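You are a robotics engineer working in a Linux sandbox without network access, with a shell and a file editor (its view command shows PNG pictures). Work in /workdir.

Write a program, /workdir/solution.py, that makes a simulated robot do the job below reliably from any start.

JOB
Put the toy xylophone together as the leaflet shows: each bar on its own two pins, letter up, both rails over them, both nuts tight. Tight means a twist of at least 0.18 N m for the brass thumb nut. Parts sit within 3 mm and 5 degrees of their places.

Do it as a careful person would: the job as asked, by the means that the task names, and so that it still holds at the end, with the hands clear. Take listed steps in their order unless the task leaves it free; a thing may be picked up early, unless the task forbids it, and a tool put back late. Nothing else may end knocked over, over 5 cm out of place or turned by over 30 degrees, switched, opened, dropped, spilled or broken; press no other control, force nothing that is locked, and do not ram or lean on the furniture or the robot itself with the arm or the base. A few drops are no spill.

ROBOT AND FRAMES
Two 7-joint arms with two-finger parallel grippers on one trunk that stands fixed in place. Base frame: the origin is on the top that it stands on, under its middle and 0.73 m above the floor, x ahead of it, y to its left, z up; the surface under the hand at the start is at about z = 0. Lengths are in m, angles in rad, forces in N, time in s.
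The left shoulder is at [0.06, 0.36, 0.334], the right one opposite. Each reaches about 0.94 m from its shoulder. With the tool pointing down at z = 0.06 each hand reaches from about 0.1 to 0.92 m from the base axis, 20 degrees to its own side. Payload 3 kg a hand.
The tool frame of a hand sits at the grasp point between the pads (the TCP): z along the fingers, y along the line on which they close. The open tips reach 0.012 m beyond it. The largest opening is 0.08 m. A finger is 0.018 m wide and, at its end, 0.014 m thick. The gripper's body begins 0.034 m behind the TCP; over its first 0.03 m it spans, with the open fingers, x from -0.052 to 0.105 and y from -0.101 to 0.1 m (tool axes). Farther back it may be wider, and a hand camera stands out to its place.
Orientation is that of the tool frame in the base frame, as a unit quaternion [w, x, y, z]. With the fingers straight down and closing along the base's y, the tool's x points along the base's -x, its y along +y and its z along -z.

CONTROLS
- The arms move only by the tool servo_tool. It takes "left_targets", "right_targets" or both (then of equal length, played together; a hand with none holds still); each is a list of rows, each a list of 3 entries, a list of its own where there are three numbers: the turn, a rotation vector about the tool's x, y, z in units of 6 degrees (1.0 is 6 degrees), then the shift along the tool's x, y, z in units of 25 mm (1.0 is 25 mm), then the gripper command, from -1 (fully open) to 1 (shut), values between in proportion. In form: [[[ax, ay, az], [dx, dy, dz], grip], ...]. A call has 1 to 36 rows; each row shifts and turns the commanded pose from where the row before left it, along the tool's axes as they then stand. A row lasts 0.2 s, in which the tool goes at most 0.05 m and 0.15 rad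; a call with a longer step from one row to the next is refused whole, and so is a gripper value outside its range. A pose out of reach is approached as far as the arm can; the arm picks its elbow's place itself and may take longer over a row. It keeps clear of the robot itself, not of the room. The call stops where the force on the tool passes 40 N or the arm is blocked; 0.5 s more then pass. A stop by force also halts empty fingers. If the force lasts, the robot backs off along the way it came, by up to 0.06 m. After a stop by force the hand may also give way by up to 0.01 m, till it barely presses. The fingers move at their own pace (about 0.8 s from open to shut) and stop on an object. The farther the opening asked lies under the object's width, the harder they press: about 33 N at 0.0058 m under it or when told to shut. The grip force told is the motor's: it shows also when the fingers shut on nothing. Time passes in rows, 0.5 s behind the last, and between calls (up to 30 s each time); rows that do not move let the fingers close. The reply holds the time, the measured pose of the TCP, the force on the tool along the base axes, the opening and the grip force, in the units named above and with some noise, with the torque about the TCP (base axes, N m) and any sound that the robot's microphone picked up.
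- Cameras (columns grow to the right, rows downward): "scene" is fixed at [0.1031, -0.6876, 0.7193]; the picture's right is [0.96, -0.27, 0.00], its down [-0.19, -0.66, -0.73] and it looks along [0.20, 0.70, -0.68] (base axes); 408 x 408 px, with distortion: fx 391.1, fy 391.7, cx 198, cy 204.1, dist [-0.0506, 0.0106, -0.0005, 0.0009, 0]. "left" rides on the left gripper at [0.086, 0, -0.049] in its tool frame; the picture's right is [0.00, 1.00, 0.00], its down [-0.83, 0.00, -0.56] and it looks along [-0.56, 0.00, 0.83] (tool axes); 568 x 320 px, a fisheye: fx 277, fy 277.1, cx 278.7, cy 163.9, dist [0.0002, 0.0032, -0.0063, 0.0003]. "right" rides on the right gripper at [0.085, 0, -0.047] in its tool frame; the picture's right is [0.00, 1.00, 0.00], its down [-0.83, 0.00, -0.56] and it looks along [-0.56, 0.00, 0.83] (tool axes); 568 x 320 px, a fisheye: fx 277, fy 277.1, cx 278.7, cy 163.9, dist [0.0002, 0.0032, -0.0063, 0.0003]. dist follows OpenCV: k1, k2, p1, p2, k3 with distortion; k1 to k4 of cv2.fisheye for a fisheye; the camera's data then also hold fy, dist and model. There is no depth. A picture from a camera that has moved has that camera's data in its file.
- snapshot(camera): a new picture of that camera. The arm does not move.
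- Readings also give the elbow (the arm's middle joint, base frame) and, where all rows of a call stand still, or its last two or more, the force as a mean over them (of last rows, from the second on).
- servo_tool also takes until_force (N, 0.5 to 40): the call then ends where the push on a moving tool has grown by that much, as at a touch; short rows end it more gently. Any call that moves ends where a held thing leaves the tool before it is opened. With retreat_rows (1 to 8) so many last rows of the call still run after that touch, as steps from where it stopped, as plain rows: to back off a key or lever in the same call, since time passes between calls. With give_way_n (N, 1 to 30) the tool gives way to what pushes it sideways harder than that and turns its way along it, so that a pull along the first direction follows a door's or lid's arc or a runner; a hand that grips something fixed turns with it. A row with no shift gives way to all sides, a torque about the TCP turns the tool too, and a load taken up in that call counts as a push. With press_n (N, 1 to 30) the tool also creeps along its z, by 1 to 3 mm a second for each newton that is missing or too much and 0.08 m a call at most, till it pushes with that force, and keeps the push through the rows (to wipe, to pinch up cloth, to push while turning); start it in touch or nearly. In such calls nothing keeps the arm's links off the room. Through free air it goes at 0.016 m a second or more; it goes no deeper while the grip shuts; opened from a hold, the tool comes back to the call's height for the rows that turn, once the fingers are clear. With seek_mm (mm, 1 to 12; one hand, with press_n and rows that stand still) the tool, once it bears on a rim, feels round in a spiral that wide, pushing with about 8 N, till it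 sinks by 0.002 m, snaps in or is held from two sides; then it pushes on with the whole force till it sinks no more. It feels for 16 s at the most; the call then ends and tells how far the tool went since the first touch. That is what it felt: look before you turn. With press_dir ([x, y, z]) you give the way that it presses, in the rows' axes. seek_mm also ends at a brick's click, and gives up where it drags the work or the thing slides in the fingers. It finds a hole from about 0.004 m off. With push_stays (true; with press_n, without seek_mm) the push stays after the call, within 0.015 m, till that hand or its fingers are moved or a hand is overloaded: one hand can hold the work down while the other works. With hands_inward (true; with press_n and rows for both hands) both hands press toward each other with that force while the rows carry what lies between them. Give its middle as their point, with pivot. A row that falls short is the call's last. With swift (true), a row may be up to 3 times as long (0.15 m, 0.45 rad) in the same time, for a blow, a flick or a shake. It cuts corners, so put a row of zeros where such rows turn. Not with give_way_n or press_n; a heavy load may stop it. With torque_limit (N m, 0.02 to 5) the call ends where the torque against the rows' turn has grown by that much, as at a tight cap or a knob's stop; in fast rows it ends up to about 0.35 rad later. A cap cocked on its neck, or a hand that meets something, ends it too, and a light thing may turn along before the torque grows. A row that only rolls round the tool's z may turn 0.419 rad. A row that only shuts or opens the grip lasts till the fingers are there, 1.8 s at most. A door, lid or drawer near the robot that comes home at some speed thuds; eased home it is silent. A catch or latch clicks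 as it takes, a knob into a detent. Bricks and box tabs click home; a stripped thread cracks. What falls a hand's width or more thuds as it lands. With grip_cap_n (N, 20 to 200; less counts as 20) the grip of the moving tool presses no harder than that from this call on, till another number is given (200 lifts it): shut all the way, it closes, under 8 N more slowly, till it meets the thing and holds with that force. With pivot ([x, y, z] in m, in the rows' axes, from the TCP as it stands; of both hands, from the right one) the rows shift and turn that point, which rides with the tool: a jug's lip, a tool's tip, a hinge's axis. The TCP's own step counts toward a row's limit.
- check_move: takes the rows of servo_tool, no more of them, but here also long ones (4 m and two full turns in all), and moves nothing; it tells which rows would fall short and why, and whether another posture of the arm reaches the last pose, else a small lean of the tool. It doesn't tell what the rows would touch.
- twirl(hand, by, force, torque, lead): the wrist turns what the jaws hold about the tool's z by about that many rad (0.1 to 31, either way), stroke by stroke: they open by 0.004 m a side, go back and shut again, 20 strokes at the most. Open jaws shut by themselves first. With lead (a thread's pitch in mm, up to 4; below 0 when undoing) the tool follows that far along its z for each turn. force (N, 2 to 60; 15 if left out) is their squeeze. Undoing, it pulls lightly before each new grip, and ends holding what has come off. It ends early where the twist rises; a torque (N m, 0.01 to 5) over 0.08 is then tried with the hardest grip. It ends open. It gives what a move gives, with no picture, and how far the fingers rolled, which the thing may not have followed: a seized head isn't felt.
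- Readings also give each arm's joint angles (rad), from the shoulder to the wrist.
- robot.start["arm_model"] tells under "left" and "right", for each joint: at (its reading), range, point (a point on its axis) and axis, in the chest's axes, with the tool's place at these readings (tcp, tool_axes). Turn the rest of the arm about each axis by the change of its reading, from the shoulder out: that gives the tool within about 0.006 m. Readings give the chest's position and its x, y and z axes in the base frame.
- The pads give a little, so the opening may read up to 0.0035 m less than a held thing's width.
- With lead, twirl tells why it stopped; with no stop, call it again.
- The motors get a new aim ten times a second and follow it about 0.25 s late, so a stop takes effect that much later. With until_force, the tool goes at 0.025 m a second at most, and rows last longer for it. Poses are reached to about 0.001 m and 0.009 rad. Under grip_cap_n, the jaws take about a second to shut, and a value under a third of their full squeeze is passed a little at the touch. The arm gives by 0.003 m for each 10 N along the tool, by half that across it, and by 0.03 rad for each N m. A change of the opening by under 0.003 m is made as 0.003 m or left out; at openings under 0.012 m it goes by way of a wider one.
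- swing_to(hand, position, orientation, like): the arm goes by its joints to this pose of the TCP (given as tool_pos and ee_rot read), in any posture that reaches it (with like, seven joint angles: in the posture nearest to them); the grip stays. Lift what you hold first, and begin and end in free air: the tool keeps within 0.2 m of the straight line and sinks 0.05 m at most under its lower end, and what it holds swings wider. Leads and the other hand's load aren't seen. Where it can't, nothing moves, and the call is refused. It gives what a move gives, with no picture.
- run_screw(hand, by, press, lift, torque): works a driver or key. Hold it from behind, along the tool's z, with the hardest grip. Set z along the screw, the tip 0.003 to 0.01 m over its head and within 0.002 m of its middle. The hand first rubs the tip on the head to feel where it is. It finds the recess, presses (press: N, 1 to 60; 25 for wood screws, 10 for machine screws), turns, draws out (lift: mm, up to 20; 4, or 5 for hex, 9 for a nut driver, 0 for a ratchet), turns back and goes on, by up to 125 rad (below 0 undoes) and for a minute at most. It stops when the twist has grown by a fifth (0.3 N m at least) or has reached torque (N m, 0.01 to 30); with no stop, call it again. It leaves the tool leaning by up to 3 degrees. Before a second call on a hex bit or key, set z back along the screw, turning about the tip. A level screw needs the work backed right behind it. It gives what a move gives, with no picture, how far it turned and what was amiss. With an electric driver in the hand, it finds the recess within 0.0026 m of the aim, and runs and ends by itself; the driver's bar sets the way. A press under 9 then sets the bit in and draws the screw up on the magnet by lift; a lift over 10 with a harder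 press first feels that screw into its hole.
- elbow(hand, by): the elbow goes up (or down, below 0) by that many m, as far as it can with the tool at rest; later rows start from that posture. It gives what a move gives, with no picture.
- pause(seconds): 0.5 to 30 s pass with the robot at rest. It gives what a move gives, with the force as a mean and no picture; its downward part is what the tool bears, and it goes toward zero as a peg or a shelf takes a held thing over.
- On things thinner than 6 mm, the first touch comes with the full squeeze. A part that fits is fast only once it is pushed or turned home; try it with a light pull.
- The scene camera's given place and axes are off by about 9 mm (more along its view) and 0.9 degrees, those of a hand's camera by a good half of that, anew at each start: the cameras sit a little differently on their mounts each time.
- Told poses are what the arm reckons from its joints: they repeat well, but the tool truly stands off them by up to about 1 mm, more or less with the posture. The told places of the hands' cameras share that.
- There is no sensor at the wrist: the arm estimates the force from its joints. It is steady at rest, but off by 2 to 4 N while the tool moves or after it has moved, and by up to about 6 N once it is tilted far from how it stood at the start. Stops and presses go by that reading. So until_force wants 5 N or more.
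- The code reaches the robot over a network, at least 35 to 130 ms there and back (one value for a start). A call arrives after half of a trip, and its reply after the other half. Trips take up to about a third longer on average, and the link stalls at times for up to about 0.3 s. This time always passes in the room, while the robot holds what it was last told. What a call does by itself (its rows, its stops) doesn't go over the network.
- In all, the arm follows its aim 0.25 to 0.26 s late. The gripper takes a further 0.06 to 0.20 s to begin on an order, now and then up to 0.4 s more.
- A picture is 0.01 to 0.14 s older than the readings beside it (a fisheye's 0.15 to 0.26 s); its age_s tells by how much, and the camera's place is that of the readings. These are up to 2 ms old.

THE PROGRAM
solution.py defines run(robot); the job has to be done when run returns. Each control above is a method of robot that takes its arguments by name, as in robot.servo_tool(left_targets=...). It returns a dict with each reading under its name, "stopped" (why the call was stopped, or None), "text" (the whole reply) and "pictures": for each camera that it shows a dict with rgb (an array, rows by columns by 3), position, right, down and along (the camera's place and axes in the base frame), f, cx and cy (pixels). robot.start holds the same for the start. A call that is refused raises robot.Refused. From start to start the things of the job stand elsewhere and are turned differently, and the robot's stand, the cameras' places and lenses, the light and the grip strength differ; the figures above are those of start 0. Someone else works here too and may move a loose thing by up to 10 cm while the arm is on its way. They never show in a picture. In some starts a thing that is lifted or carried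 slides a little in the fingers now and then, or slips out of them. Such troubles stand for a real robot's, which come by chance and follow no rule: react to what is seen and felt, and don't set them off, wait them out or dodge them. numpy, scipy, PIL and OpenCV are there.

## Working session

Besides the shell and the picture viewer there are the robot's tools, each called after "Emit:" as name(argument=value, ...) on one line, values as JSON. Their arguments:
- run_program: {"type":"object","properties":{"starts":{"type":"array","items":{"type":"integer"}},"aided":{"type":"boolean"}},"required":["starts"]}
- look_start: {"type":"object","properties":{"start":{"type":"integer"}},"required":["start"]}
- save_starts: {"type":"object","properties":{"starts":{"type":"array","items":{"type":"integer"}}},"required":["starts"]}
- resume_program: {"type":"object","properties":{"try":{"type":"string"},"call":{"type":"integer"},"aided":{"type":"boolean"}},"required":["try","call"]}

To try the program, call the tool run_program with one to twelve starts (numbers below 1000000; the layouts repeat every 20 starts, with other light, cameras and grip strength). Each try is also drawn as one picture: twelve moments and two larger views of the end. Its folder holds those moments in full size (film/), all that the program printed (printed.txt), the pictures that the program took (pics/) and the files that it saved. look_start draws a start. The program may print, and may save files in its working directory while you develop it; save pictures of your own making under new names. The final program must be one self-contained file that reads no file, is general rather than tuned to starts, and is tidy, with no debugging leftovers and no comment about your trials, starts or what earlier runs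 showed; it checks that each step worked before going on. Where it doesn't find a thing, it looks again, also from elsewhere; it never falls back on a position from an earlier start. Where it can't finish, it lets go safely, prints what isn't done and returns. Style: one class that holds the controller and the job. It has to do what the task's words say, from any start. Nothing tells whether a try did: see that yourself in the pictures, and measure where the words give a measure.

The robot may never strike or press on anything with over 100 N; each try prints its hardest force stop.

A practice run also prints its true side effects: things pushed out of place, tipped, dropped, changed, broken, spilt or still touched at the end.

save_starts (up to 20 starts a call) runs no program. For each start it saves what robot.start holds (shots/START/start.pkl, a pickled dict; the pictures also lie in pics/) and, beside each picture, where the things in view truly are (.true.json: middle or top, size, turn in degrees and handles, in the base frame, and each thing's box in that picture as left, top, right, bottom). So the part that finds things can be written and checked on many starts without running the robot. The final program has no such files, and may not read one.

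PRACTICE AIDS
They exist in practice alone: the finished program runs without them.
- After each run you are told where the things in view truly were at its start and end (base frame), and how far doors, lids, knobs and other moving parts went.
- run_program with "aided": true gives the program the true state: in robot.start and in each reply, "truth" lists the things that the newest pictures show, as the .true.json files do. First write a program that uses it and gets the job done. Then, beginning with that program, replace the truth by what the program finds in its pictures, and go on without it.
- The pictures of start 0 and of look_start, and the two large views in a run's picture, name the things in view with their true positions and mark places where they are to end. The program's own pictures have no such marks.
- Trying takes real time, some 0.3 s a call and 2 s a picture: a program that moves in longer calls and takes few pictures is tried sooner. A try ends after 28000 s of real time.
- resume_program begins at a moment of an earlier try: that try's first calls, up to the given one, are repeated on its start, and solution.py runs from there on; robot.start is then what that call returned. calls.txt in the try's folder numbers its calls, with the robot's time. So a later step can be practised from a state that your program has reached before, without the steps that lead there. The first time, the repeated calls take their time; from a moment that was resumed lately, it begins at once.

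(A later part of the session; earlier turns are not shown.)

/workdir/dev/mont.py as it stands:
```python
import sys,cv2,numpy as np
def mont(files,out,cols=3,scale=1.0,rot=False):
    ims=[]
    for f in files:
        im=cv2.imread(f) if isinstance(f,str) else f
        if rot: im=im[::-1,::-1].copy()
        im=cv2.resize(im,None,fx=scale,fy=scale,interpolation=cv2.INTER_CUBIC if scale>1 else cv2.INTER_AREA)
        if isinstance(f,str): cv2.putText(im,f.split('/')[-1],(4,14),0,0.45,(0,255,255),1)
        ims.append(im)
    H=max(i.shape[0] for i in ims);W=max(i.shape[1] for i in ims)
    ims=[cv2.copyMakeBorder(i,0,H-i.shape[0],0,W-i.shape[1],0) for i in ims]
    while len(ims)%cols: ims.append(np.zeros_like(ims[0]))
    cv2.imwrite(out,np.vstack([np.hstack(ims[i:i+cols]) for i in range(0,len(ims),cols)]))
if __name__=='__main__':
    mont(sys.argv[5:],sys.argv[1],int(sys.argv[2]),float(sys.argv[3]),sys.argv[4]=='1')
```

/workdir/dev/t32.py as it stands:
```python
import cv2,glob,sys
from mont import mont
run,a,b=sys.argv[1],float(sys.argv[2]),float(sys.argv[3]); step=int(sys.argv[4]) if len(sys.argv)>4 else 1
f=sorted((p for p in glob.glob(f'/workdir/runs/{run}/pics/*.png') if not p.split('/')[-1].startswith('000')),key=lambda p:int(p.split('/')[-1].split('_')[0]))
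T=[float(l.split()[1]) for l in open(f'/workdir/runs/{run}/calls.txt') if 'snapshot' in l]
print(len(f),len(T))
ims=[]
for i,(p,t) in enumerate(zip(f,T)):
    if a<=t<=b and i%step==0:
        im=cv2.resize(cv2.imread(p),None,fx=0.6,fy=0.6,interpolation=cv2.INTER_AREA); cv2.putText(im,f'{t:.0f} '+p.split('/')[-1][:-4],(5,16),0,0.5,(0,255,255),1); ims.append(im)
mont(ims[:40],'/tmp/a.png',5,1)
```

View /tmp/a1.png

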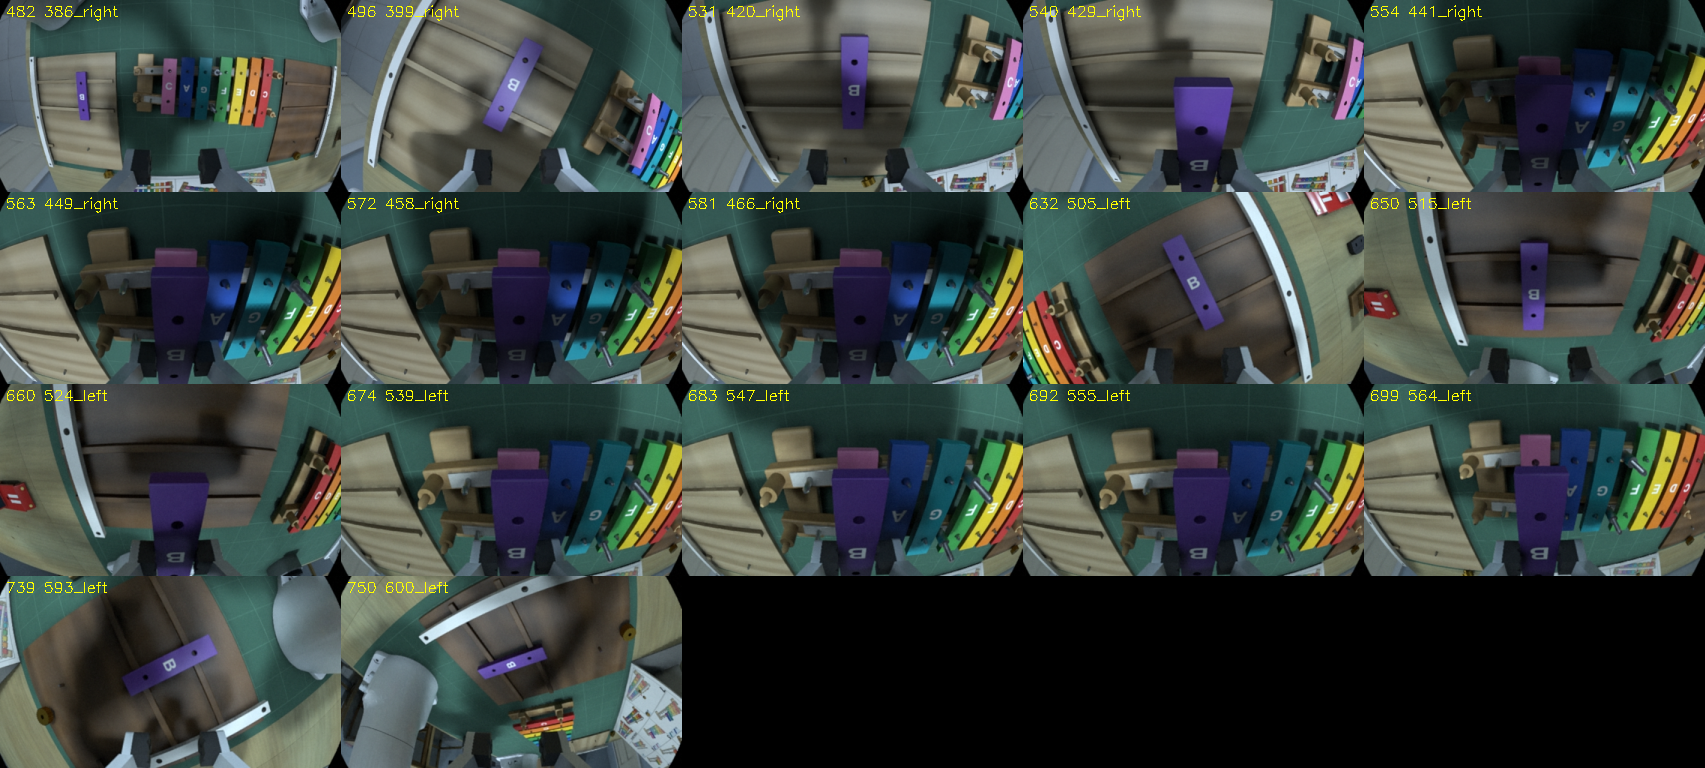

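View /tmp/a2.png

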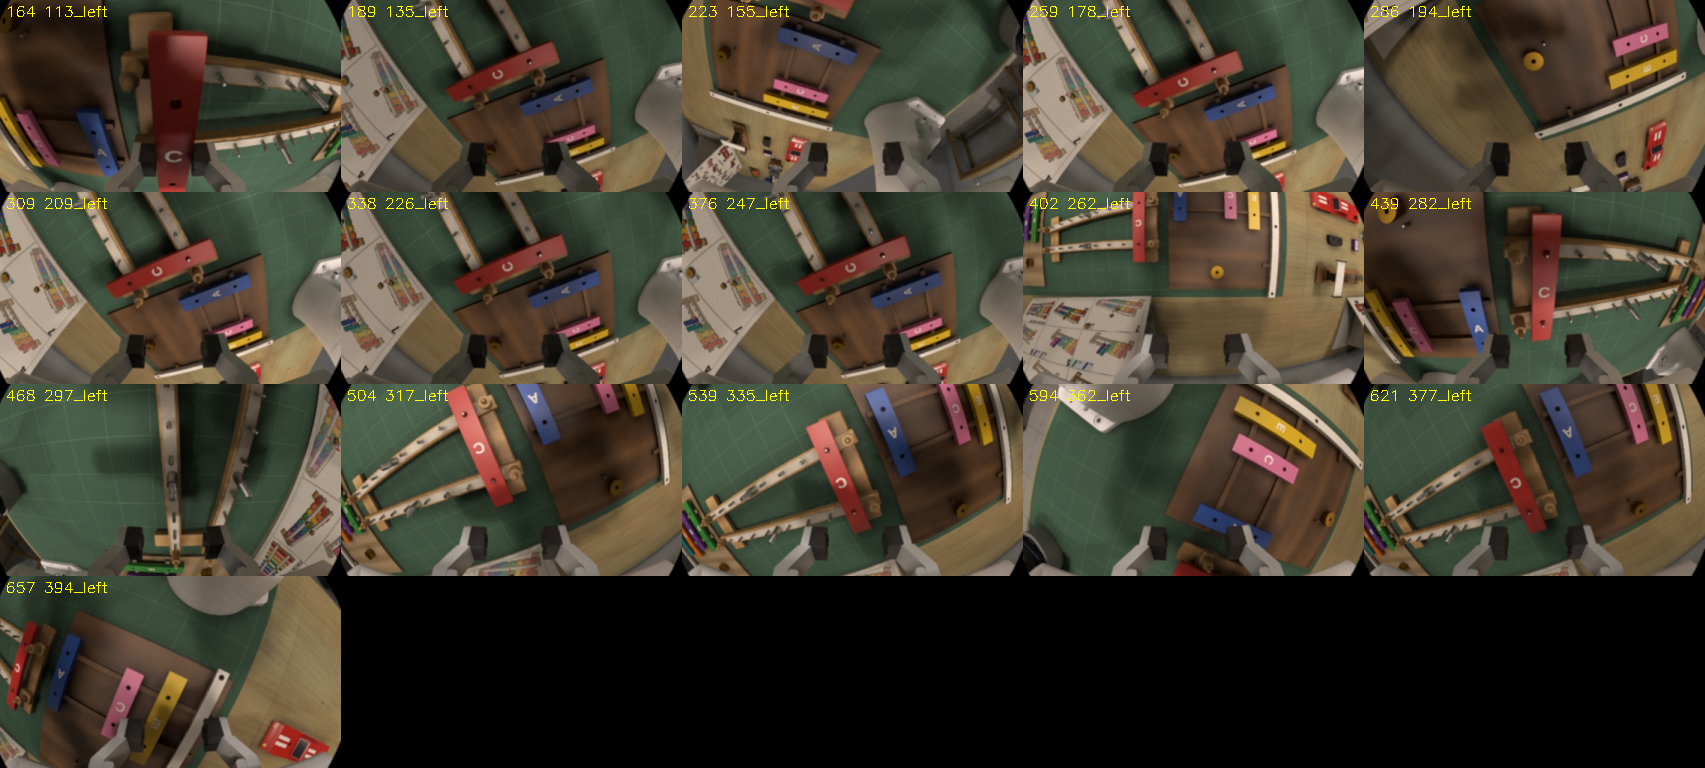

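```bash
cd /workdir/dev; cat src/c_job.py src/d_job.py
```

```text
    # ------------------------------------------------------------ finding

    def spot(self, subject, view):
        """Searches the view for the subject and takes its rough pose from there; gives the support."""
        best = Record(support=0.0, merit=0.0, pose=subject.pose)
        for guess in self.search(subject, view):
            subject.pose = guess.pose
            if subject.kind == "nut":
                support = 2 * guess.score
            else:
                support = self.fit(subject, [view], (8, 8, 10, 1, 1, 3), (8, 6, 4, 3, 2))
            if support + 0.5 * guess.score > best.merit:
                best = Record(support=support, merit=support + 0.5 * guess.score, pose=subject.pose)
            if support > 0.75:
                break
        subject.pose = best.pose
        return best.support

    def hand_for(self, place):
        """The hand that is to go there, with the other one out of its way."""
        busy = [hand for hand in SIDES if self.load[hand]]
        hand = busy[0] if busy else "left" if place[1] > 0 else "right"
        self.park(self.other(hand))
        return hand

    def measure(self, part):
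        """Finds from three sides how a part lies, in whatever attitude; False if it isn't about there."""
        spot, views = np.array([*part.pose[:2, 3], 0.025]), []
        hand, height = self.hand_for(spot), 0.14 + 0.7 * part.solids[0].half[0]
        for yaw in (90, 0, -90, 180):
            view = len(views) < 3 and self.look(hand, spot, height, (yaw - 25, yaw + 25), lean=0)
            views += [view] if view else []
        best, enough = Record(support=0.0, pose=part.pose), 0.65 if part.kind == "nut" else 0.5
        for cloud in self.hulls(part, views):
            for guess in [best.pose, *attitudes(part, cloud)]:
                part.pose = guess
                support = self.fit(part, views, (6, 6, 6, 20, 20, 3), (12, 9, 7, 5, 4, 3, 2))
                if support > best.support:
                    best = Record(support=support, pose=part.pose)
            if best.support > 0.75:
                break
        part.pose, part.views = best.pose, views
        if part.kind == "bar":
            self.read_letter(part, views)
        if part.kind == "rail":
            part.pose = min(part.pose, part.pose @ DOWNWARD, key=tilt_of)
        return best.support > enough

    def look_for(self, subject, spot, yaws):
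        """Whether the subject is found, and measured, in a view from high over the spot."""
        view = self.look(self.hand_for(spot), spot, 0.32, yaws)
        support = self.spot(subject, view) if view else 0
        return support > 0.55 if subject is self.frame else support > 0.2 and self.measure(subject)

    def locate(self, subject):
        """Looks for the subject where it was last seen, then all over the table and at last under the frame."""
        spots, ways = [np.array([x, y, 0.02]) for x, y in LOOKOUTS], ((0, 180), (90, -90))
        if subject.pose is not None:
            last = np.array([*subject.pose[:2, 3], 0.02])
            spots = [last] + sorted(spots, key=lambda spot: np.linalg.norm(spot - last))
        if any(self.look_for(subject, spot, yaws) for yaws, spot in product(ways, spots)):
            return
        if subject is not self.frame:
            near = np.copysign(1, carry(inverse(self.frame.pose), spots[0])[1])
            for side in (near, -near):
                self.draw_frame(self.way_aside(-side * LEEWAY))
                bared = carry(self.frame.pose, np.array([0, side * 0.1, 0.02]))
                if any(self.look_for(subject, bared, yaws) for yaws in ways):
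                    return
        raise RuntimeError(f"the {subject.name} is nowhere to be seen")

    def refind(self, part):
        if not self.measure(part):
            self.locate(part)

    def views_round(self, hand):
        """Three views between which only the last joint turns, so that the arm's own errors stay the same."""
        views, middle = [], self.arms[hand].limits[:, 6].mean()
        for roll in middle + np.array([2.1, 0, -2.1]) * np.copysign(1, self.posture(hand)[6] - middle):
            if self.go(hand, np.r_[self.posture(hand)[:6], roll], 0):
                views.append(self.snap(hand))
        return views

    def fit_mount(self, hand, views, middle):
        """Places the camera on its mount so that the views agree on the frame; False if they don't.

        Each view alone sees the frame off by the camera's shift, which gives a first guess of that.
        """
        rates, seen = [], []
        for view in views:
            view.aim = middle
            if self.spot(self.frame, view) > 0.55:
                rates.append(np.c_[-view.told[:3, :3], X, Y])
                seen.append(self.frame.pose)
        if len(seen) < 4:
            return False
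        *shift, x, y = np.linalg.lstsq(np.vstack(rates), np.array(seen)[:, :3, 3].ravel(), rcond=None)[0]
        self.mount[hand], self.frame.pose = pose(shift), pose([x, y, 0], Z * yaw_of(seen[0]))
        return self.fit(self.frame, views, (8, 8, 0.1, 0.1, 0.1, 3),
                        (22, 18, 15, 12, 10, 7, 5, 5, 4, 3, 3), calibrate=True) > 0.6

    def calibrate(self, hand):
        """Finds how the hand's camera sits on its mount, from views round two places over the frame."""
        for _ in range(3):
            self.park(self.other(hand))
            frame, views = level(self.frame.pose, 0), []
            ends = sorted((carry(frame, np.array([x, 0, 0])) for x in (-0.05, 0.05)), key=lambda end: end[0])
            if self.travel(hand, [pose(ends[0] + 0.17 * Z, Z * yaw) @ DOWNWARD for yaw in range(6)]) is not None:
                views += self.views_round(hand)
                self.slide(hand, pose(ends[1] + 0.13 * Z, turn_of(self.tool(hand))))
                views += self.views_round(hand)
            if self.fit_mount(hand, views, frame[:3, 3]):
                return
            self.mount[hand], self.frame.pose = np.eye(4), frame
            self.locate(self.frame)
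        raise RuntimeError(f"the {hand} camera's pictures don't agree with the frame")

    def survey(self, parts):
        """Looks over both sides of the table for the parts; those of one name go one to a side."""
        for side in (1, -1) if parts else ():
            spot = np.array([0.35, side * 0.3, 0.02])
            view, names = self.look(self.hand_for(spot), spot, 0.36, (0, 180)), set()
            for part in parts:
                if view and part.pose is None and part.name not in names:
                    if self.spot(part, view) > (0.6 if part.kind == "nut" else 0.75):
                        names.add(part.name)
                    else:
                        part.pose = None

    def find_leaflet(self):
        """Looks for the leaflet's foot; till that is found, the arms keep off the back of the table."""
        for y in (0.02, 0.14, -0.1):
            spot = np.array([0.44, y, 0.0])
            view = self.look(self.hand_for(spot), spot, 0.33, (0,))
            for guess in self.search(self.leaflet, view) if view else []:
                if guess.pose[0, 3] > 0.4:
                    self.leaflet.pose = guess.pose
                    return

    def follow_frame(self, view):
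        """Measures the frame in the view; False if it isn't about where it was."""
        before = self.frame.pose = level(self.frame.pose, 0)
        if self.fit(self.frame, [view], (3, 3, 1, 0.3, 0.3, 1), (12, 8, 5, 3, 3)) > 0.5:
            return True
        self.frame.pose = before
        return False

    def follow(self, part, view, slack=(5, 5, 3, 2, 2, 3)):
        """Measures a part in the view; False if it isn't about where it was."""
        before, slack = part.pose, (0.1, *slack[1:]) if shows_no_holes(part) else slack
        if self.fit(part, [view], slack, (16, 12, 8, 5, 3, 3)) > 0.5:
            return True
        part.pose = before
        return False

    def follow_load(self, hand, view):
        """Measures how the hand holds its load, which may have slid or tipped between the fingers."""
        part = self.load[hand]
        shifts = [AS_IT_IS, AS_IT_IS, pose(4 * MM * Z)]
        shifts += [pose(turn=Y * tipped * DEG) for tipped in (10, -10, 20, -20, 30, -30, 45, -45)]
        for tries, shift in enumerate(shifts):
            part.pose = view.tool @ shift @ part.in_hand
            if self.follow(part, view, (0.1 if tries and part.kind != "nut" else 5, 1.5, 2, 1, 4, 1)):
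                part.in_hand = inverse(view.tool) @ part.pose
                return True
        return False

    # ------------------------------------------------------------ taking and setting down

    def obstruction(self, tool, opening, part):
        """A dislike that grows with how deep the hand would run into the table or the toy on its way down."""
        depths, solids = [], self.others(part)
        for points, margin, floor in zip(hand_points(opening), (0, 4 * MM), (0, 12 * MM)):
            points = carry(tool, points)
            entry = ray_entries(tool[:3, 3] + 20 * Z, points, grown(solids, margin)).min()
            depths += [max(0, 20 * (1 - entry)), 2 * max(0, floor - points[:, 2].min())]
        return 4 * (max(depths) > 1.5 * MM) + sum(depths) / (3 * MM)

    def on_boards(self, part, points):
        """Which points near the part are lower than a board's top where its last views show no bare mat."""
        bare = np.any([self.shows(make_mat(), view, points * [1, 1, 0]) > 0 for view in part.views], 0)
        return (points[..., 2] < (BOARD_TOP - 2) * MM) & ~bare

    def grips(self, part):
        """Ways to take the part as it lies, best first: the tool's pose in its axes and its width there."""
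        ways = nut_grips(part) if part.kind == "nut" else side_grips(part)
        grips = [Record(pose=grip @ turn, width=width, dislike=dislike)
                 for grip, width, dislike in ways for turn in (AS_IT_IS, HALF_TURN)]
        release = raised(self.frame.pose @ part.seat, part.drop)
        tips = [carry(part.pose @ grip.pose, strips(np.linspace(-9, 9, 5) * MM, grip.width, TIP)) for grip in grips]
        for grip, on_boards in zip(grips, self.on_boards(part, np.array(tips))):
            tool = part.pose @ grip.pose
            grip.dislike += self.obstruction(tool, grip.width + 14 * MM, part) + 10 * np.sqrt(on_boards.mean())
            grip.dislike += max(0, PEG_TOP * MM - carry(tool, hand_points(0)[1])[:, 2].min()) / (20 * MM)
            if part.kind == "bar" and tilt_of(DOWNWARD @ grip.pose) < 1 * DEG:
                grip.dislike += 0.5 * self.obstruction(release @ grip.pose, grip.width + 7 * MM, part)
            grip.dislike += 0.2 * max(0, -grip.pose[2, 0])      # to stand it up, the camera would have to dip
            for miss in inverse(tool) @ np.reshape(part.misses, (-1, 4, 4)):
                grip.dislike += 2 * np.exp(-np.sum((miss[:3, 3] / 0.015) ** 2) - (angle_of(miss) / 0.3) ** 2)
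        return sorted(grips, key=lambda grip: grip.dislike)

    def way_aside(self, aside):
        """How far the frame has to go sideways to stand so much beside its first place."""
        return aside + carry(inverse(self.frame.pose), self.frame.home[:3, 3])[1]

    def draw_frame(self, shift):
        """Draws the frame sideways by the stud on that side, or by the nut on it."""
        frame = level(self.frame.pose, 0)
        stud = pose([0, np.copysign(beam_y(0), shift) * MM, (STUD_TOP - 9) * MM + TIP])
        grips, hand = [stud @ turn @ DOWNWARD for turn in (AS_IT_IS, HALF_TURN)], self.hand_for(frame[:3, 3])
        self.set_jaws(hand, 0.04)
        index = self.travel(hand, [frame @ grip for grip in grips], HOVER - stud[2, 3])
        if index is not None and self.follow_frame(self.snap(hand)):
            start = self.frame.pose @ grips[index]
            if self.slide(hand, start, **GENTLY):
                self.set_jaws(hand, 0, squeeze=20)
                self.slide(hand, pose(shift * frame[:3, 1]) @ start, step=0.004, until_force=15)
                self.set_jaws(hand, 0.04)
                self.frame.pose = self.tool(hand) @ inverse(grips[index])
        self.rise(hand)
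        if not self.follow_frame(self.snap(hand)):
            self.locate(self.frame)

    def make_room(self, part):
        """Draws the frame aside if it keeps the fingers from getting round a part on the table."""
        frame, dislikes, part.pose = self.frame.pose, {}, settled(part)
        for shift in [0, *self.way_aside(LEEWAY * np.linspace(-1, 1, 7))]:
            self.frame.pose = frame @ pose(shift * Y)
            dislikes[shift] = self.grips(part)[0].dislike + 3 * (shift != 0) + abs(shift) / 0.04
        self.frame.pose, shift = frame, min(dislikes, key=dislikes.get)
        if shift and lowest_point(placed(part.solids[:2], part.pose)) < (BOARD_TOP + 4) * MM:
            self.draw_frame(shift)

    def rake(self, part):
        """Drags a part that lies close along a board's edge away from it, with the shut tips on its top.

        It follows them only part of the way. False if it doesn't lie so, or if the hand can't get there.
        """
        flat, half = level(part.pose, 0), part.solids[0].half
        sides = carry(flat, strips(np.linspace(-0.04, 0.04, 7), 2 * half[1], 0))
        hemmed = self.on_boards(part, sides).any(-1).all(0)
        if part.kind == "nut" or part.pose[2, 3] > BOARD_TOP * MM or hemmed.sum() != 1:
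            return False
        away, ways = flat[:3, 1] * (1 if hemmed[0] else -1), []
        for along, quarters in product((0, -0.035, 0.035), range(4)):
            touch = flat @ pose([along, 0, 2 * half[2] + TIP], Z * quarters * np.pi / 2) @ DOWNWARD
            start = pose(-5 * MM * away) @ touch
            blocked = sum(self.obstruction(pose(shift * away) @ start, 0, part) for shift in (0, RAKE / 2, RAKE))
            ways += [Record(start=start, dislike=blocked + abs(along) / 0.035 + quarters % 2)] * int(blocked < 4)
        hand = self.hand_for(flat[:3, 3])
        index = self.travel(hand, [way.start for way in ways], 0.1, [way.dislike for way in ways]) if ways else None
        if index is None:
            return False
        self.set_jaws(hand, 0)
        if self.slide(hand, raised(ways[index].start, 0.01), **GENTLY):
            self.slide(hand, raised(ways[index].start, -4 * MM), step=0.002, until_force=6)
            self.slide(hand, raised(self.tool(hand), -0.9 * MM))
            self.slide(hand, pose(RAKE * away) @ self.tool(hand), step=0.002, until_force=12)
        self.rise(hand)
        self.set_jaws(hand, 0.04)
        return True

    def reach_for(self, part):
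        """Brings a hand over the part, the nearer one if it can; gives the hand and its grip, or Nones."""
        part.pose = settled(part)
        near, grips = self.hand_for(part.pose[:3, 3]), self.grips(part)
        goals = [part.pose @ grip.pose for grip in grips]
        for hand in (near, self.other(near)):
            self.park(self.other(hand))
            index = self.travel(hand, goals, HOVER - goals[0][2, 3], [grip.dislike for grip in grips])
< truncated lines 271-320 >
...e:
                part.home = pose(away) @ level(part.pose, lowest_point(placed(part.solids[:2], part.pose)))
            self.load[hand], part.in_hand, part.width = part, inverse(grip.pose), grip.width
            self.set_jaws(hand, 0)
            if not self.holds(hand):
                part.misses.append(self.tool(hand))
            elif away.any():
                self.slide(hand, pose(away + 7 * MM * Z) @ self.tool(hand), **GENTLY)
        if self.holds(hand):
            self.rise(hand)
        if self.holds(hand):
            self.follow_load(hand, self.snap(hand))
            return hand
        self.let_go(hand)
        return None

    def let_go(self, hand):
        part, self.load[hand] = self.load[hand], None
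        if part:
            part.pose = self.tool(hand) @ part.in_hand
            self.set_jaws(hand, part.width + 7 * MM)
        self.rise(hand)

    def clearings(self, hand, part):
        """Level poses on the barest patches of the mat with room for the part and the hand, best first."""
        mat, spot = make_mat(2 * part.solids[0].half[0]), np.array([0.33, SIDES[hand] * 0.06, 0.0])
        view, found = self.look(hand, spot, 0.3, (0, 180)), []
        points, shown = self.map_of(mat, view or self.snap(hand))
        for yaw in np.arange(0, 180, 30) * DEG:
            bare = cv2.filter2D(shown, -1, footprint(mat.solids, yaw).clip(0), borderType=cv2.BORDER_CONSTANT)
            bare = ndimage.gaussian_filter(bare, 6) + bare - 0.5 * np.linalg.norm(points - spot, axis=-1)
            for _ in range(3):
                at = np.unravel_index(bare.argmax(), bare.shape)
                found.append(Record(score=bare[at], pose=pose(points[at], Z * yaw)))
                bare[np.linalg.norm(points - points[at], axis=-1) < 0.05] = -1
        for place in found:
            grips = [raised(place.pose @ turn, 4.5 * MM) @ top_grip(part) for turn in (AS_IT_IS, HALF_TURN)]
            place.score -= min(self.obstruction(grip, 0.04, part) for grip in grips) > 1
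        return [place.pose for place in sorted(found, key=lambda place: -place.score)]

    def lower(self, hand, places):
        """Lowers the load onto one of the places, as near to upright as it can be; False if none is reached."""
        part, ways = self.load[hand], []
        lean = unit(np.cross(part.in_hand[:3, 2], -Z)) * np.arccos(np.clip(-part.in_hand[2, 2], -1, 1))
        angle = np.linalg.norm(lean)
        for (rank, place), turn, share in product(enumerate(places), (AS_IT_IS, HALF_TURN),
                                                  np.linspace(1, 0, int(angle / (3 * DEG)) + 1)):
            lying = turn @ DOWNWARD @ pose(turn=share * lean) @ pose(turn=turn_of(part.in_hand))
            goal = raised(place @ lying, -lowest_point(placed(part.solids[:2], lying))) @ inverse(part.in_hand)
            blocked = self.obstruction(raised(goal, 2.5 * MM), part.width + 8 * MM, part)
            ways.append(Record(goal=goal, dislike=0.15 * rank + 3 * (1 - share) * angle + blocked))
        ways = sorted(ways, key=lambda way: way.dislike)[:16]
        depth = max(HOVER - ways[0].goal[2, 3], CLEAR + 0.01)
        index = self.travel(hand, [way.goal for way in ways], depth, [way.dislike for way in ways])
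        if index is None or not self.holds(hand):
            return False
        if self.slide(hand, raised(ways[index].goal, 0.015), step=0.012):
            self.slide(hand, raised(ways[index].goal, -1 * MM), step=0.002, until_force=6)
        lying = self.tool(hand) @ part.in_hand
        if part.kind != "nut" and abs(lying[2, 1]) > 0.7:       # on its edge: a finger tips it onto its back
            self.set_jaws(hand, part.width + 7 * MM)
            over = 2 * MM * Z - 16 * MM * unit(lying[:3, 2] * [1, 1, 0])
            self.slide(hand, pose(over) @ self.tool(hand), step=0.002, until_force=8)
        return True

    def set_down(self, hand):
        """Puts a bar or rail back where it came from, or else the load on a bare patch of the mat."""
        part, down = self.load[hand], False
        for homeward in (True, False, False, True):
            if self.holds(hand) and not down and not (homeward and part.kind == "nut"):
                places = [part.home] if homeward else self.clearings(hand, part)
                down = self.holds(hand) and self.lower(hand, places)
        if self.holds(hand) and not down:
            self.slide(hand, raised(self.tool(hand), TIP - self.tool(hand)[2, 3]), **GENTLY)
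        self.let_go(hand)

    def turn_over(self, giver):
        """Passes the upside-down load to the other hand, which takes it by its top; gives the holder."""
        part, taker = self.load[giver], self.other(giver)
        offer = pose([0.34, 0, 0.2], X * SIDES[giver] * np.pi / 2) @ pose(turn=Z * SIDES[giver] * np.pi / 2)
        if self.travel(giver, [offer]) is None or not self.follow_load(giver, self.snap(giver)):
            return giver
        if part.kind == "nut":
            quarter = yaw_of(inverse(part.in_hand)) + np.pi / 2
            grips = [pose(turn=Z * quarter) @ top_grip(part)]
        else:
            held_at = inverse(part.in_hand)[0, 3]
            grips = [top_grip(part, held_at - np.copysign(0.026, held_at))]
        goals = [part.pose @ grips[0] @ turn for turn in (AS_IT_IS, HALF_TURN)]
        self.set_jaws(taker, part.width + 14 * MM)
        back = pose(-0.14 * Z)
        index = self.travel(taker, [goal @ back for goal in goals])
        if index is None or not self.holds(giver):
            return giver
        goal = goals[index]
        if self.slide(taker, goal @ pose(-0.03 * Z)) and self.slide(taker, goal, **GENTLY):
            self.set_jaws(taker, 0)
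            if -5 * MM < self.now[taker + "_opening"] - part.width < 3 * MM:
                self.load[giver], self.load[taker], part.in_hand = None, part, inverse(goal) @ part.pose
                giver, taker = taker, giver
        self.set_jaws(taker, part.width + 14 * MM)
        self.slide(taker, self.tool(taker) @ back)
        self.park(taker)
        return giver

    # ------------------------------------------------------------ putting together

    @staticmethod
    def held_squarely(part, within=12 * DEG):
        """Whether the part can go on its pins as it is held."""
        return tilt_of(DOWNWARD @ part.in_hand) < within and abs(part.in_hand[0, 3]) < 0.06

    def line_up(self, hand, part):
        """Brings the load just over its pins; gives the tool's pose that would seat it, or None."""
        turns = {"bar": (0,), "rail": (0, 180), "nut": range(0, 360, 60)}[part.kind]
        seats = [part.seat @ pose(turn=Z * turn * DEG) for turn in turns]
        goals = [level(self.frame.pose, 0) @ seat @ inverse(part.in_hand) for seat in seats]
        index = self.travel(hand, goals, HOVER - goals[0][2, 3])
        if index is None:
            return None
        for gap in (15 * MM, 6 * MM, 2.5 * MM):
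            view = self.snap(hand)
            if not self.holds(hand):
                return None
            if self.follow_load(hand, view) and not self.held_squarely(part):
                return None
            if not self.follow_frame(view):
                self.locate(self.frame)
                return None
            goal = self.frame.pose @ seats[index] @ inverse(part.in_hand)
            if not self.slide(hand, raised(goal, part.entry + gap), **GENTLY):
                return None
        return goal

    def thread_on(self, hand, part, seated):
        """Lowers the load over its pins, and feels for a nut's stud; True if it has gone on."""
        self.slide(hand, raised(seated, part.drop), step=0.002, until_force=7)
        low_enough = seated[2, 3] + part.drop + 3 * MM
        if part.kind == "nut" and self.tool(hand)[2, 3] > low_enough and self.holds(hand):
            self.call("servo_tool", **{hand + "_targets": [[[0, 0, 0], [0, 0, 0], 1.0]] * 5}, press_n=6, seek_mm=2)
        return self.tool(hand)[2, 3] < low_enough

    def place(self, hand, part):
        """Leaves the load on its pins; False if it is lost on the way or has to be set down instead."""
        for _ in range(4):
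            seated = self.line_up(hand, part)
            gone_on = seated is not None and self.thread_on(hand, part, seated)
            if gone_on or not self.holds(hand):
                self.let_go(hand)
                return gone_on
            if not self.held_squarely(part):
                break
        self.set_down(hand)
        return False

    def is_seated(self, part, above=0.0):
        """Whether the part was last seen on its pins, right down or up to so much higher.

        Beside its pins a part is off by far more than is allowed for the arms' errors here.
        """
        off = inverse(self.frame.pose @ part.seat) @ part.pose
        half = part.solids[0].half[0] * (part.kind != "nut")
        ends = carry(off, np.outer([-1, 1], X) * half)
        aside, up = np.hypot(np.abs(ends[:, 0]) - half, ends[:, 1]), ends[:, 2]
        square = tilt_of(off) < 20 * DEG or part.kind == "nut" and part.turned > 0      # its thread holds it so
        return square and aside.max() < 7 * MM and np.abs(up - up.clip(0, above)).max() < 3.5 * MM

    def check_seat(self, part, view):
        """Finds where a part is that should be on its pins in this view."""
        if not self.follow_frame(view):
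            self.locate(self.frame)
        last, part.pose = part.pose, self.frame.pose @ part.seat
        if not (self.follow(part, view) and self.is_seated(part, part.drop * part.loose)):
            part.pose = last
            self.refind(part)

    def stroke(self, hand, nut, angle, **feel):
        """Grips a nut on its stud afresh and turns it; False if the fingers don't find it there.

        The hand bears down on it, so that the frame can't turn along. The squeeze is so light that
        the fingers slip round a tight nut and spare its thread.
        """
        self.set_jaws(hand, nut.width + 12 * MM)
        lacking = angle + 0.6 - self.room_to_roll(hand)
        if lacking > 0:
            self.roll(hand, -lacking, 0.4)
        grip = pose((self.frame.pose @ nut.seat)[:3, 3], Z * (yaw_of(self.tool(hand)) + np.pi)) @ top_grip(nut)
        if not self.slide(hand, grip, **GENTLY):
            return False
        self.set_jaws(hand, 0, squeeze=20)
        if abs(self.now[hand + "_opening"] - nut.width) > 2 * MM:
            return False
        self.slide(hand, raised(self.tool(hand), -2.5 * MM))
        before = self.tool(hand)
        self.roll(hand, angle, min(0.2, angle / 10), **feel)
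        nut.turned += (yaw_of(before) - yaw_of(self.tool(hand)) + 0.5) % (2 * np.pi) - 0.5
        return True

    def tighten(self, nut):
        """Screws a nut down its whole thread and on, till two strokes running end on their twist."""
        seat, firm = level(self.frame.pose, 0) @ nut.seat, 0
        hand = self.hand_for(seat[:3, 3])
        goals = [seat @ pose(turn=Z * turn * DEG) @ top_grip(nut) for turn in (0, 90, 180, 270)]
        if self.travel(hand, goals, HOVER - goals[0][2, 3]) is None:
            return
        for _ in range(24 * self.follow_frame(self.snap(hand))):
            free = THREAD - nut.turned
            feel = {"torque_limit": TIGHT} if free < -0.8 else {}
            if firm == 2 or not self.stroke(hand, nut, np.clip(free - 0.4, 0.7, 4.2), **feel):
                break
            firm = firm + 1 if "torque" in (self.now["stopped"] or "") else 0
        nut.loose, nut.pose = firm < 2, self.frame.pose @ nut.seat
        self.set_jaws(hand, nut.width + 12 * MM)
        self.rise(hand)
        self.check_seat(nut, self.snap(hand))

    def mark(self, part, done):
        """Parts that are done count as pieces of the frame."""
        part.done, bare = done, make_frame()
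        if done:
            part.on_frame = level(inverse(self.frame.pose) @ part.pose, 0)
            part.on_frame[:3, 3] = part.seat[:3, 3] + (part.on_frame - part.seat)[:3, 3].clip(-MM, MM) * [1, 1, 0]
        self.frame.solids, self.frame.looks = bare.solids, bare.looks
        for piece in (piece for piece in self.parts if piece.done):
            self.frame.solids += placed([s for s in piece.solids if s.kind != "mouth"], piece.on_frame, trust=0.25)
            self.frame.looks |= piece.looks

    def put_on(self, part):
        """Brings a part to its place, however it lies, and makes it fast if it is a nut."""
        if part.pose is None:
            self.locate(part)
        elif part.loose:
            self.refind(part)
        for _ in range(20):
            if self.is_seated(part) and not part.loose:
                self.mark(part, True)
                return
            if part.kind == "nut" and self.is_seated(part, part.drop):
                self.tighten(part)
                continue
            hand, part.loose, part.turned = self.pick(part), part.kind == "nut", 0.0
            if hand and not self.held_squarely(part, (4 if part.kind == "nut" else 12) * DEG):
                self.set_down(self.turn_over(hand) if part.in_hand[2, 2] > 0.96 else hand)
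            elif hand and self.place(hand, part):
                self.check_seat(part, self.snap(hand))
                continue
            self.refind(part)
            if not hand and self.rake(part):
                self.refind(part)
            elif not hand:
                self.make_room(part)
            if part.kind == "rail":
                self.inspect(self.bars)
        raise RuntimeError(f"the {part.name} can't be brought to its place")

    def inspect(self, parts):
        """Looks the frame over and puts back any of these parts that has left its place."""
        view = None
        for part in parts:
            middle = carry(self.frame.pose, 0.04 * Z)
            view = view or self.look(self.hand_for(middle), middle, 0.17, np.arange(90, 360, 180)
                                     + yaw_of(self.frame.pose) / DEG)
            if view is None:
                raise RuntimeError("the frame is out of the hands' sight")
            self.mark(part, False)
            part.pose = self.frame.pose @ part.on_frame
            self.check_seat(part, view)
            view = view if self.is_seated(part) else None
            self.put_on(part)

    def assemble(self):
        self.locate(self.frame)
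        for hand in SIDES:
            self.calibrate(hand)
        self.frame.home = self.frame.pose
        self.find_leaflet()
        for parts, sought in ((self.bars, self.bars + self.rails), (self.rails, self.rails), (self.nuts, self.nuts)):
            self.survey([part for part in sought if part.pose is None])
            for part in parts:
                self.put_on(part)
            self.inspect(parts)

    def clear_hands(self):
        for hand in SIDES:
            self.set_down(hand)
        for hand in SIDES:
            self.set_jaws(hand, 0.04)
            self.park(hand)
```

```bash
cd /workdir/dev; python3 t32.py 053_start128 385 500 1; cp /tmp/a.png /tmp/a1.png; python3 t32.py 053_start124 140 260 1; cp /tmp/a.png /tmp/a2.png; cat t35.py; cat wrap.py
```

```text
329 329
199 199
from off import *
import json,os
from PIL import Image
def load_views(job,run,names):
    V=[]
    for n in names:
        lens=json.load(open(f'/workdir/runs/{run}/pics/{n}.json')); lens['rgb']=np.array(Image.open(f'/workdir/runs/{run}/pics/{n}.png').convert('RGB'))
        hand=n.split('_')[1]; told=job.told_camera(lens); tool=told@inverse(job.camera_in_tool[hand])
        V.append(Record(hand=hand,lens=lens,told=told,tool=tool,aim=None,fingers=placed(finger_solids(0.08),tool)))
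    return V
def P(T): return f'{T[:3,3]*1000} yaw {yaw_of(T)/DEG:.1f}'
if __name__=='__main__':
    st=pickle.load(open('/workdir/shots/112/start.pkl','rb'))
    job=Xylophone(Fake(st))
    V=load_views(job,'045_start112',['004_left','009_left','013_left','017_left','021_left','025_left','029_left','035_right','039_right','043_right'])
    V[0].aim=np.array([0.36,0.01,0.02])
    for g in job.search(job.frame,V[0]):
        job.frame.pose=g.pose; s=job.fit(job.frame,[V[0]],(8,8,10,1,1,3),(8,6,4,3,2)); print(round(g.score,2),P(g.pose),round(s,2),P(job.frame.pose))
    print(job.spot(job.frame,V[0]),P(job.frame.pose)); ims=[draw(job,V[0],[job.frame],1.5)]
    job.frame.pose=level(job.frame.pose,0)
    print(job.fit(job.frame,V[1:7],(8, 8, 0.1, 0.1, 0.1, 3),(18, 15, 12, 10, 7, 5, 5, 4, 3, 3), calibrate=True),P(job.frame.pose),job.mount['left'][:3,3]*1000,turn_of(job.mount['left'])/DEG)
    ims+=[draw(job,v,[job.frame],1.5) for v in V[1:4]]
    mont(ims,'/tmp/a.png',2,1)


# ---- dev harness
Unfinished=RuntimeError
import pickle as _pk, functools as _ft, traceback as _tb, time as _tm
np.set_printoptions(precision=1,suppress=True,linewidth=220)
_out=None
def log(*a):
    global _out
    if _out is None: _out=open('out.txt','w')
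    print(*a,file=_out,flush=True)
def _p(T): return None if T is None else f'{T[:3,3]*1000} r{turn_of(T)/DEG}'
class _Tap:
    def __init__(s,r): s._r=r; s.seen={}; s.handled=set(); s.moves=[]
    def __getattr__(s,k): return getattr(s._r,k)
    def snapshot(s,**a):
        r=s._r.snapshot(**a)
        t=r.get('truth'); t=t.get('things',t) if isinstance(t,dict) else t
        s.truth=t
        for x in t or []:
            if 'centre' not in x: continue
            n=x['name']; c=np.array(x['centre']); old=s.seen.setdefault(n,[]); twin=2 if ('rail' in n or 'thumb' in n) else 1
            d=[np.linalg.norm(c-o[0]) for o in old]; k=int(np.argmin(d)) if d else None
            if k is None or d[k]>0.03 and len(old)<twin: old.append((c,x.get('yaw',0))); continue
            dy=(x.get('yaw',0)-old[k][1]+90)%180-90
            if twin==1 and (d[k]>0.0035 or abs(dy)>2.5 and 'nut' not in n) and not any(h.split()[0] in n for h in s.handled) and not ('bar' in n and abs(c[2]-0.036)<0.002): log('      MOVED',n,old[k],c.round(3).tolist(),x.get('yaw'),x.get('tilt')); s.moves.append(n.split()[-1]+f' {d[k]*1000:.0f}mm {dy:.0f}deg')
            old[k]=(c,x.get('yaw',0))
        s.handled={p.name for p in s.job.load.values() if p}
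        w=getattr(s.job,'watch','nut').split()[0]
        if t: log('      TRUTH',[(x['name'].split()[-1],x['centre'],x['tilt'],x['yaw']) for x in t if w in x['name'] and 'tilt' in x or 'frame' in x['name']])
        return r
class Dev(Xylophone):
    def __init__(s,robot):
        super().__init__(_Tap(robot)); s.robot.job=s; s.swings=[]; s.views=[]; s.fits=[]; s.n=0; s.depth=0; s.truth={}
    def call(s,control,**a):
        if s.now['time']>getattr(s,'cap',2600): s.cap=1e9; raise Unfinished('time cap')
        s.n+=1; s.robot.handled|={p.name for p in s.load.values() if p}
        try: ok=super().call(control,**a)
        except Exception as e: control=='swing_to' or log('  '*s.depth,'REFUSED',control,str(e)[:200]); raise
        if not ok: log('  '*s.depth,'STOP',control,s.now['stopped'][:110])
        for k in list(s.now):
            if not k.startswith(('left_','right_','chest','pictures','text','arm_model','truth','time','head pan','left joints','right joints','stops so far')) and k!='stopped' and k.startswith('stopped in'): s.now.pop(k)
            elif not k.startswith(('left_','right_','chest','pictures','text','arm_model','truth','time','head pan','left joints','right joints','stops so far')) and k!='stopped': log('  '*s.depth,'NOTE',k,s.now.pop(k))
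        return ok
    def snap(s,hand,aim=None):
        v=super().snap(hand,aim); s.n+=1; v.id=len(s.views); v.n=s.n; v.opening=s.now[hand+'_opening']; v.q=s.posture(hand); s.views.append(v); return v
    def fit(s,subject,views,slack,reaches,calibrate=False):
        before=subject.pose; part=s.load[views[0].hand]
        rec=dict(name=subject.name,before=before,views=[v.id for v in views],slack=slack,reaches=reaches,mount=dict(s.mount),frame=s.frame.pose,solids=list(s.frame.solids),load=part and (part.name,part.in_hand))
        a=super().fit(subject,views,slack,reaches,calibrate); rec.update(after=subject.pose,support=a); s.fits.append(rec)
        if calibrate or a>0.55 or reaches[0]>8: log('  '*s.depth,f'fit#{len(s.fits)-1} v{views[0].id}',subject.name,f'{a:.2f}',_p(subject.pose),'d',_p(inverse(before)@subject.pose), ('mount '+_p(s.mount[views[0].hand])) if calibrate else '')
        return a
    def slide(s,hand,goal,step=0.02,**feel):
        ok=super().slide(hand,goal,step,**feel); t=s.tool(hand)
        log('  '*s.depth,'slide',ok,goal[:3,3]*1000,'err',(t[:3,3]-goal[:3,3])*1000,np.round(turn_of(t@inverse(goal))/DEG,2).tolist(),'F',s.now[hand+'_wrist_force'],'op',s.now[hand+'_opening'],'q',s.posture(hand))
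        return ok
    def travel(s,hand,goals,depth=0.0,dislike=None):
        n=s.n; t=_tm.process_time(); i=super().travel(hand,goals,depth,dislike)
        log('  '*s.depth,'travel',hand,i,s.tool(hand)[:3,3]*1000,'q',s.posture(hand),'risk',s.risk(hand,s.posture(hand)[None])[0],'calls',s.n-n,f'cpu {_tm.process_time()-t:.1f}')
        return i
    def swing(s,hand,q,splits=2):
        q0=s.posture(hand); path=np.linspace(q0,q,21); T,P,A=forward(s.arms[hand],path); tl=np.degrees(np.arccos(np.clip(-T[:,2,2],-1,1))); line=np.linspace(T[0,:3,3],T[-1,:3,3],21)
        ok=super().swing(hand,q,splits); err=np.abs(s.posture(hand)-q).max()
        if ok and np.abs(s.posture(hand)-q0).max()>0:
            room=s.gaps(hand,np.linspace(q0,s.posture(hand),21),CLEAR)[0]; s.swings.append((s.n,hand,q0,q,s.posture(hand),s.load[hand] and s.load[hand].name,room))
            if np.any((room.min(1)<[-0.004,-0.01,0.012,0.005,0])&(room.min(1)<room[:,[0,-1]].min(1)-0.003)): log('  '*s.depth,'NEAR',hand,room.min(1)*1000,s.load[hand] and s.load[hand].name)
        if not ok or err>0.25 or getattr(s,'verbose',0):
            if splits==2: log('  '*s.depth,'swing',int(ok),f'tilt {tl[0]:.0f} {tl.max():.0f} {tl[-1]:.0f} rot {np.linalg.norm(turn_of(inverse(T[0])@T[-1]))/DEG:.0f} z {T[0,2,3]:.2f} {T[:,2,3].min():.2f} {T[-1,2,3]:.2f} dev {np.linalg.norm(T[:,:3,3]-line,axis=1).max():.2f}',q0,q-q0,T[-1,:3,3]*1000,f'err {err:.2f}')
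        return ok
    def roll(s,hand,angle,step,**feel):
        y=yaw_of(s.tool(hand)); ok=super().roll(hand,angle,step,**feel)
        if angle>0: log('  '*s.depth,'ROLL',angle,feel,f'went {((y-yaw_of(s.tool(hand)))/DEG+20)%360-20:.0f}',s.tool(hand)[:3,3]*1000,'F',s.now[hand+'_wrist_force'],'grip',s.now[hand+'_grasp_force'],'q',s.posture(hand))
        return ok
    def save(s):
        _pk.dump(dict(swings=s.swings,leaflet=s.leaflet.pose,views=s.views,fits=s.fits,start=s.robot.start,mount=s.mount),open('log.pkl','wb'))
def _traced(name):
    f=getattr(Xylophone,name)
    def g(s,*a,**k):
        if name in('put_on','pick','measure'): s.watch=a[0].name
        log('  '*s.depth+f'>{name}',*[getattr(x,'name',x if isinstance(x,str) else '') for x in a],f't={s.now["time"]} n={s.n}'); s.depth+=1
        try: r=f(s,*a,**k)
        finally: s.depth-=1
        if r is None or isinstance(r,(bool,str,np.bool_)): log('  '*s.depth+f'<{name}',r)
        return r
    setattr(Dev,name,g)
for _n in 'rake draw_frame make_room lower reach_for locate calibrate survey pick place line_up check_seat put_on measure set_down tighten turn_over inspect'.split():
    if hasattr(Xylophone,_n): _traced(_n)
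def run(robot):
    job=resumed(robot,RESUME) if 'RESUME' in globals() else Dev(robot)
    try: main(job)
    except Exception: log(_tb.format_exc()); print(_tb.format_exc()[-150:])
    finally: job.save()
    print('done:',[p.name.split()[0] for p in job.bars+job.rails+job.nuts if p.done],'t',job.now['time'],'calls',job.n,'pics',len(job.views),'cpu',round(_tm.process_time()),job.robot.moves[:8])
import glob as _glob
def resumed(robot,run):
    if isinstance(run,dict): run=run[min(run,key=lambda t:abs(t-robot.start['time']))]
    D=_pk.load(open(_glob.glob(f'/workdir/runs/{run}*/log.pkl')[0],'rb'))
    st={**D['start'],**{k:v for k,v in robot.start.items() if k!='pictures'}}
    class W:
        start=D['start']; Refused=robot.Refused
        def __getattr__(s,k): return getattr(robot,k)
    job=Dev(W()); job.now=st; job.mount=D['mount']; job.D=D
    return job

def restore(job):
    """frame pose and pieces as of the last fit before the resumed moment"""
    vs=job.D['views']; fs=[f for f in job.D['fits'] if f['name']=='frame' and vs[f['views'][0]].lens.get('t',None) is None and vs[f['views'][0]].n<=job.resume_n]
    f=fs[-1]; job.frame.pose=f['after']; job.frame.solids=f['solids']; job.frame.looks=job.frame.looks|{s.stuff for s in f['solids'] if s.trust<1}
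    job.leaflet.pose=pose([0.49,0.01,0])
```

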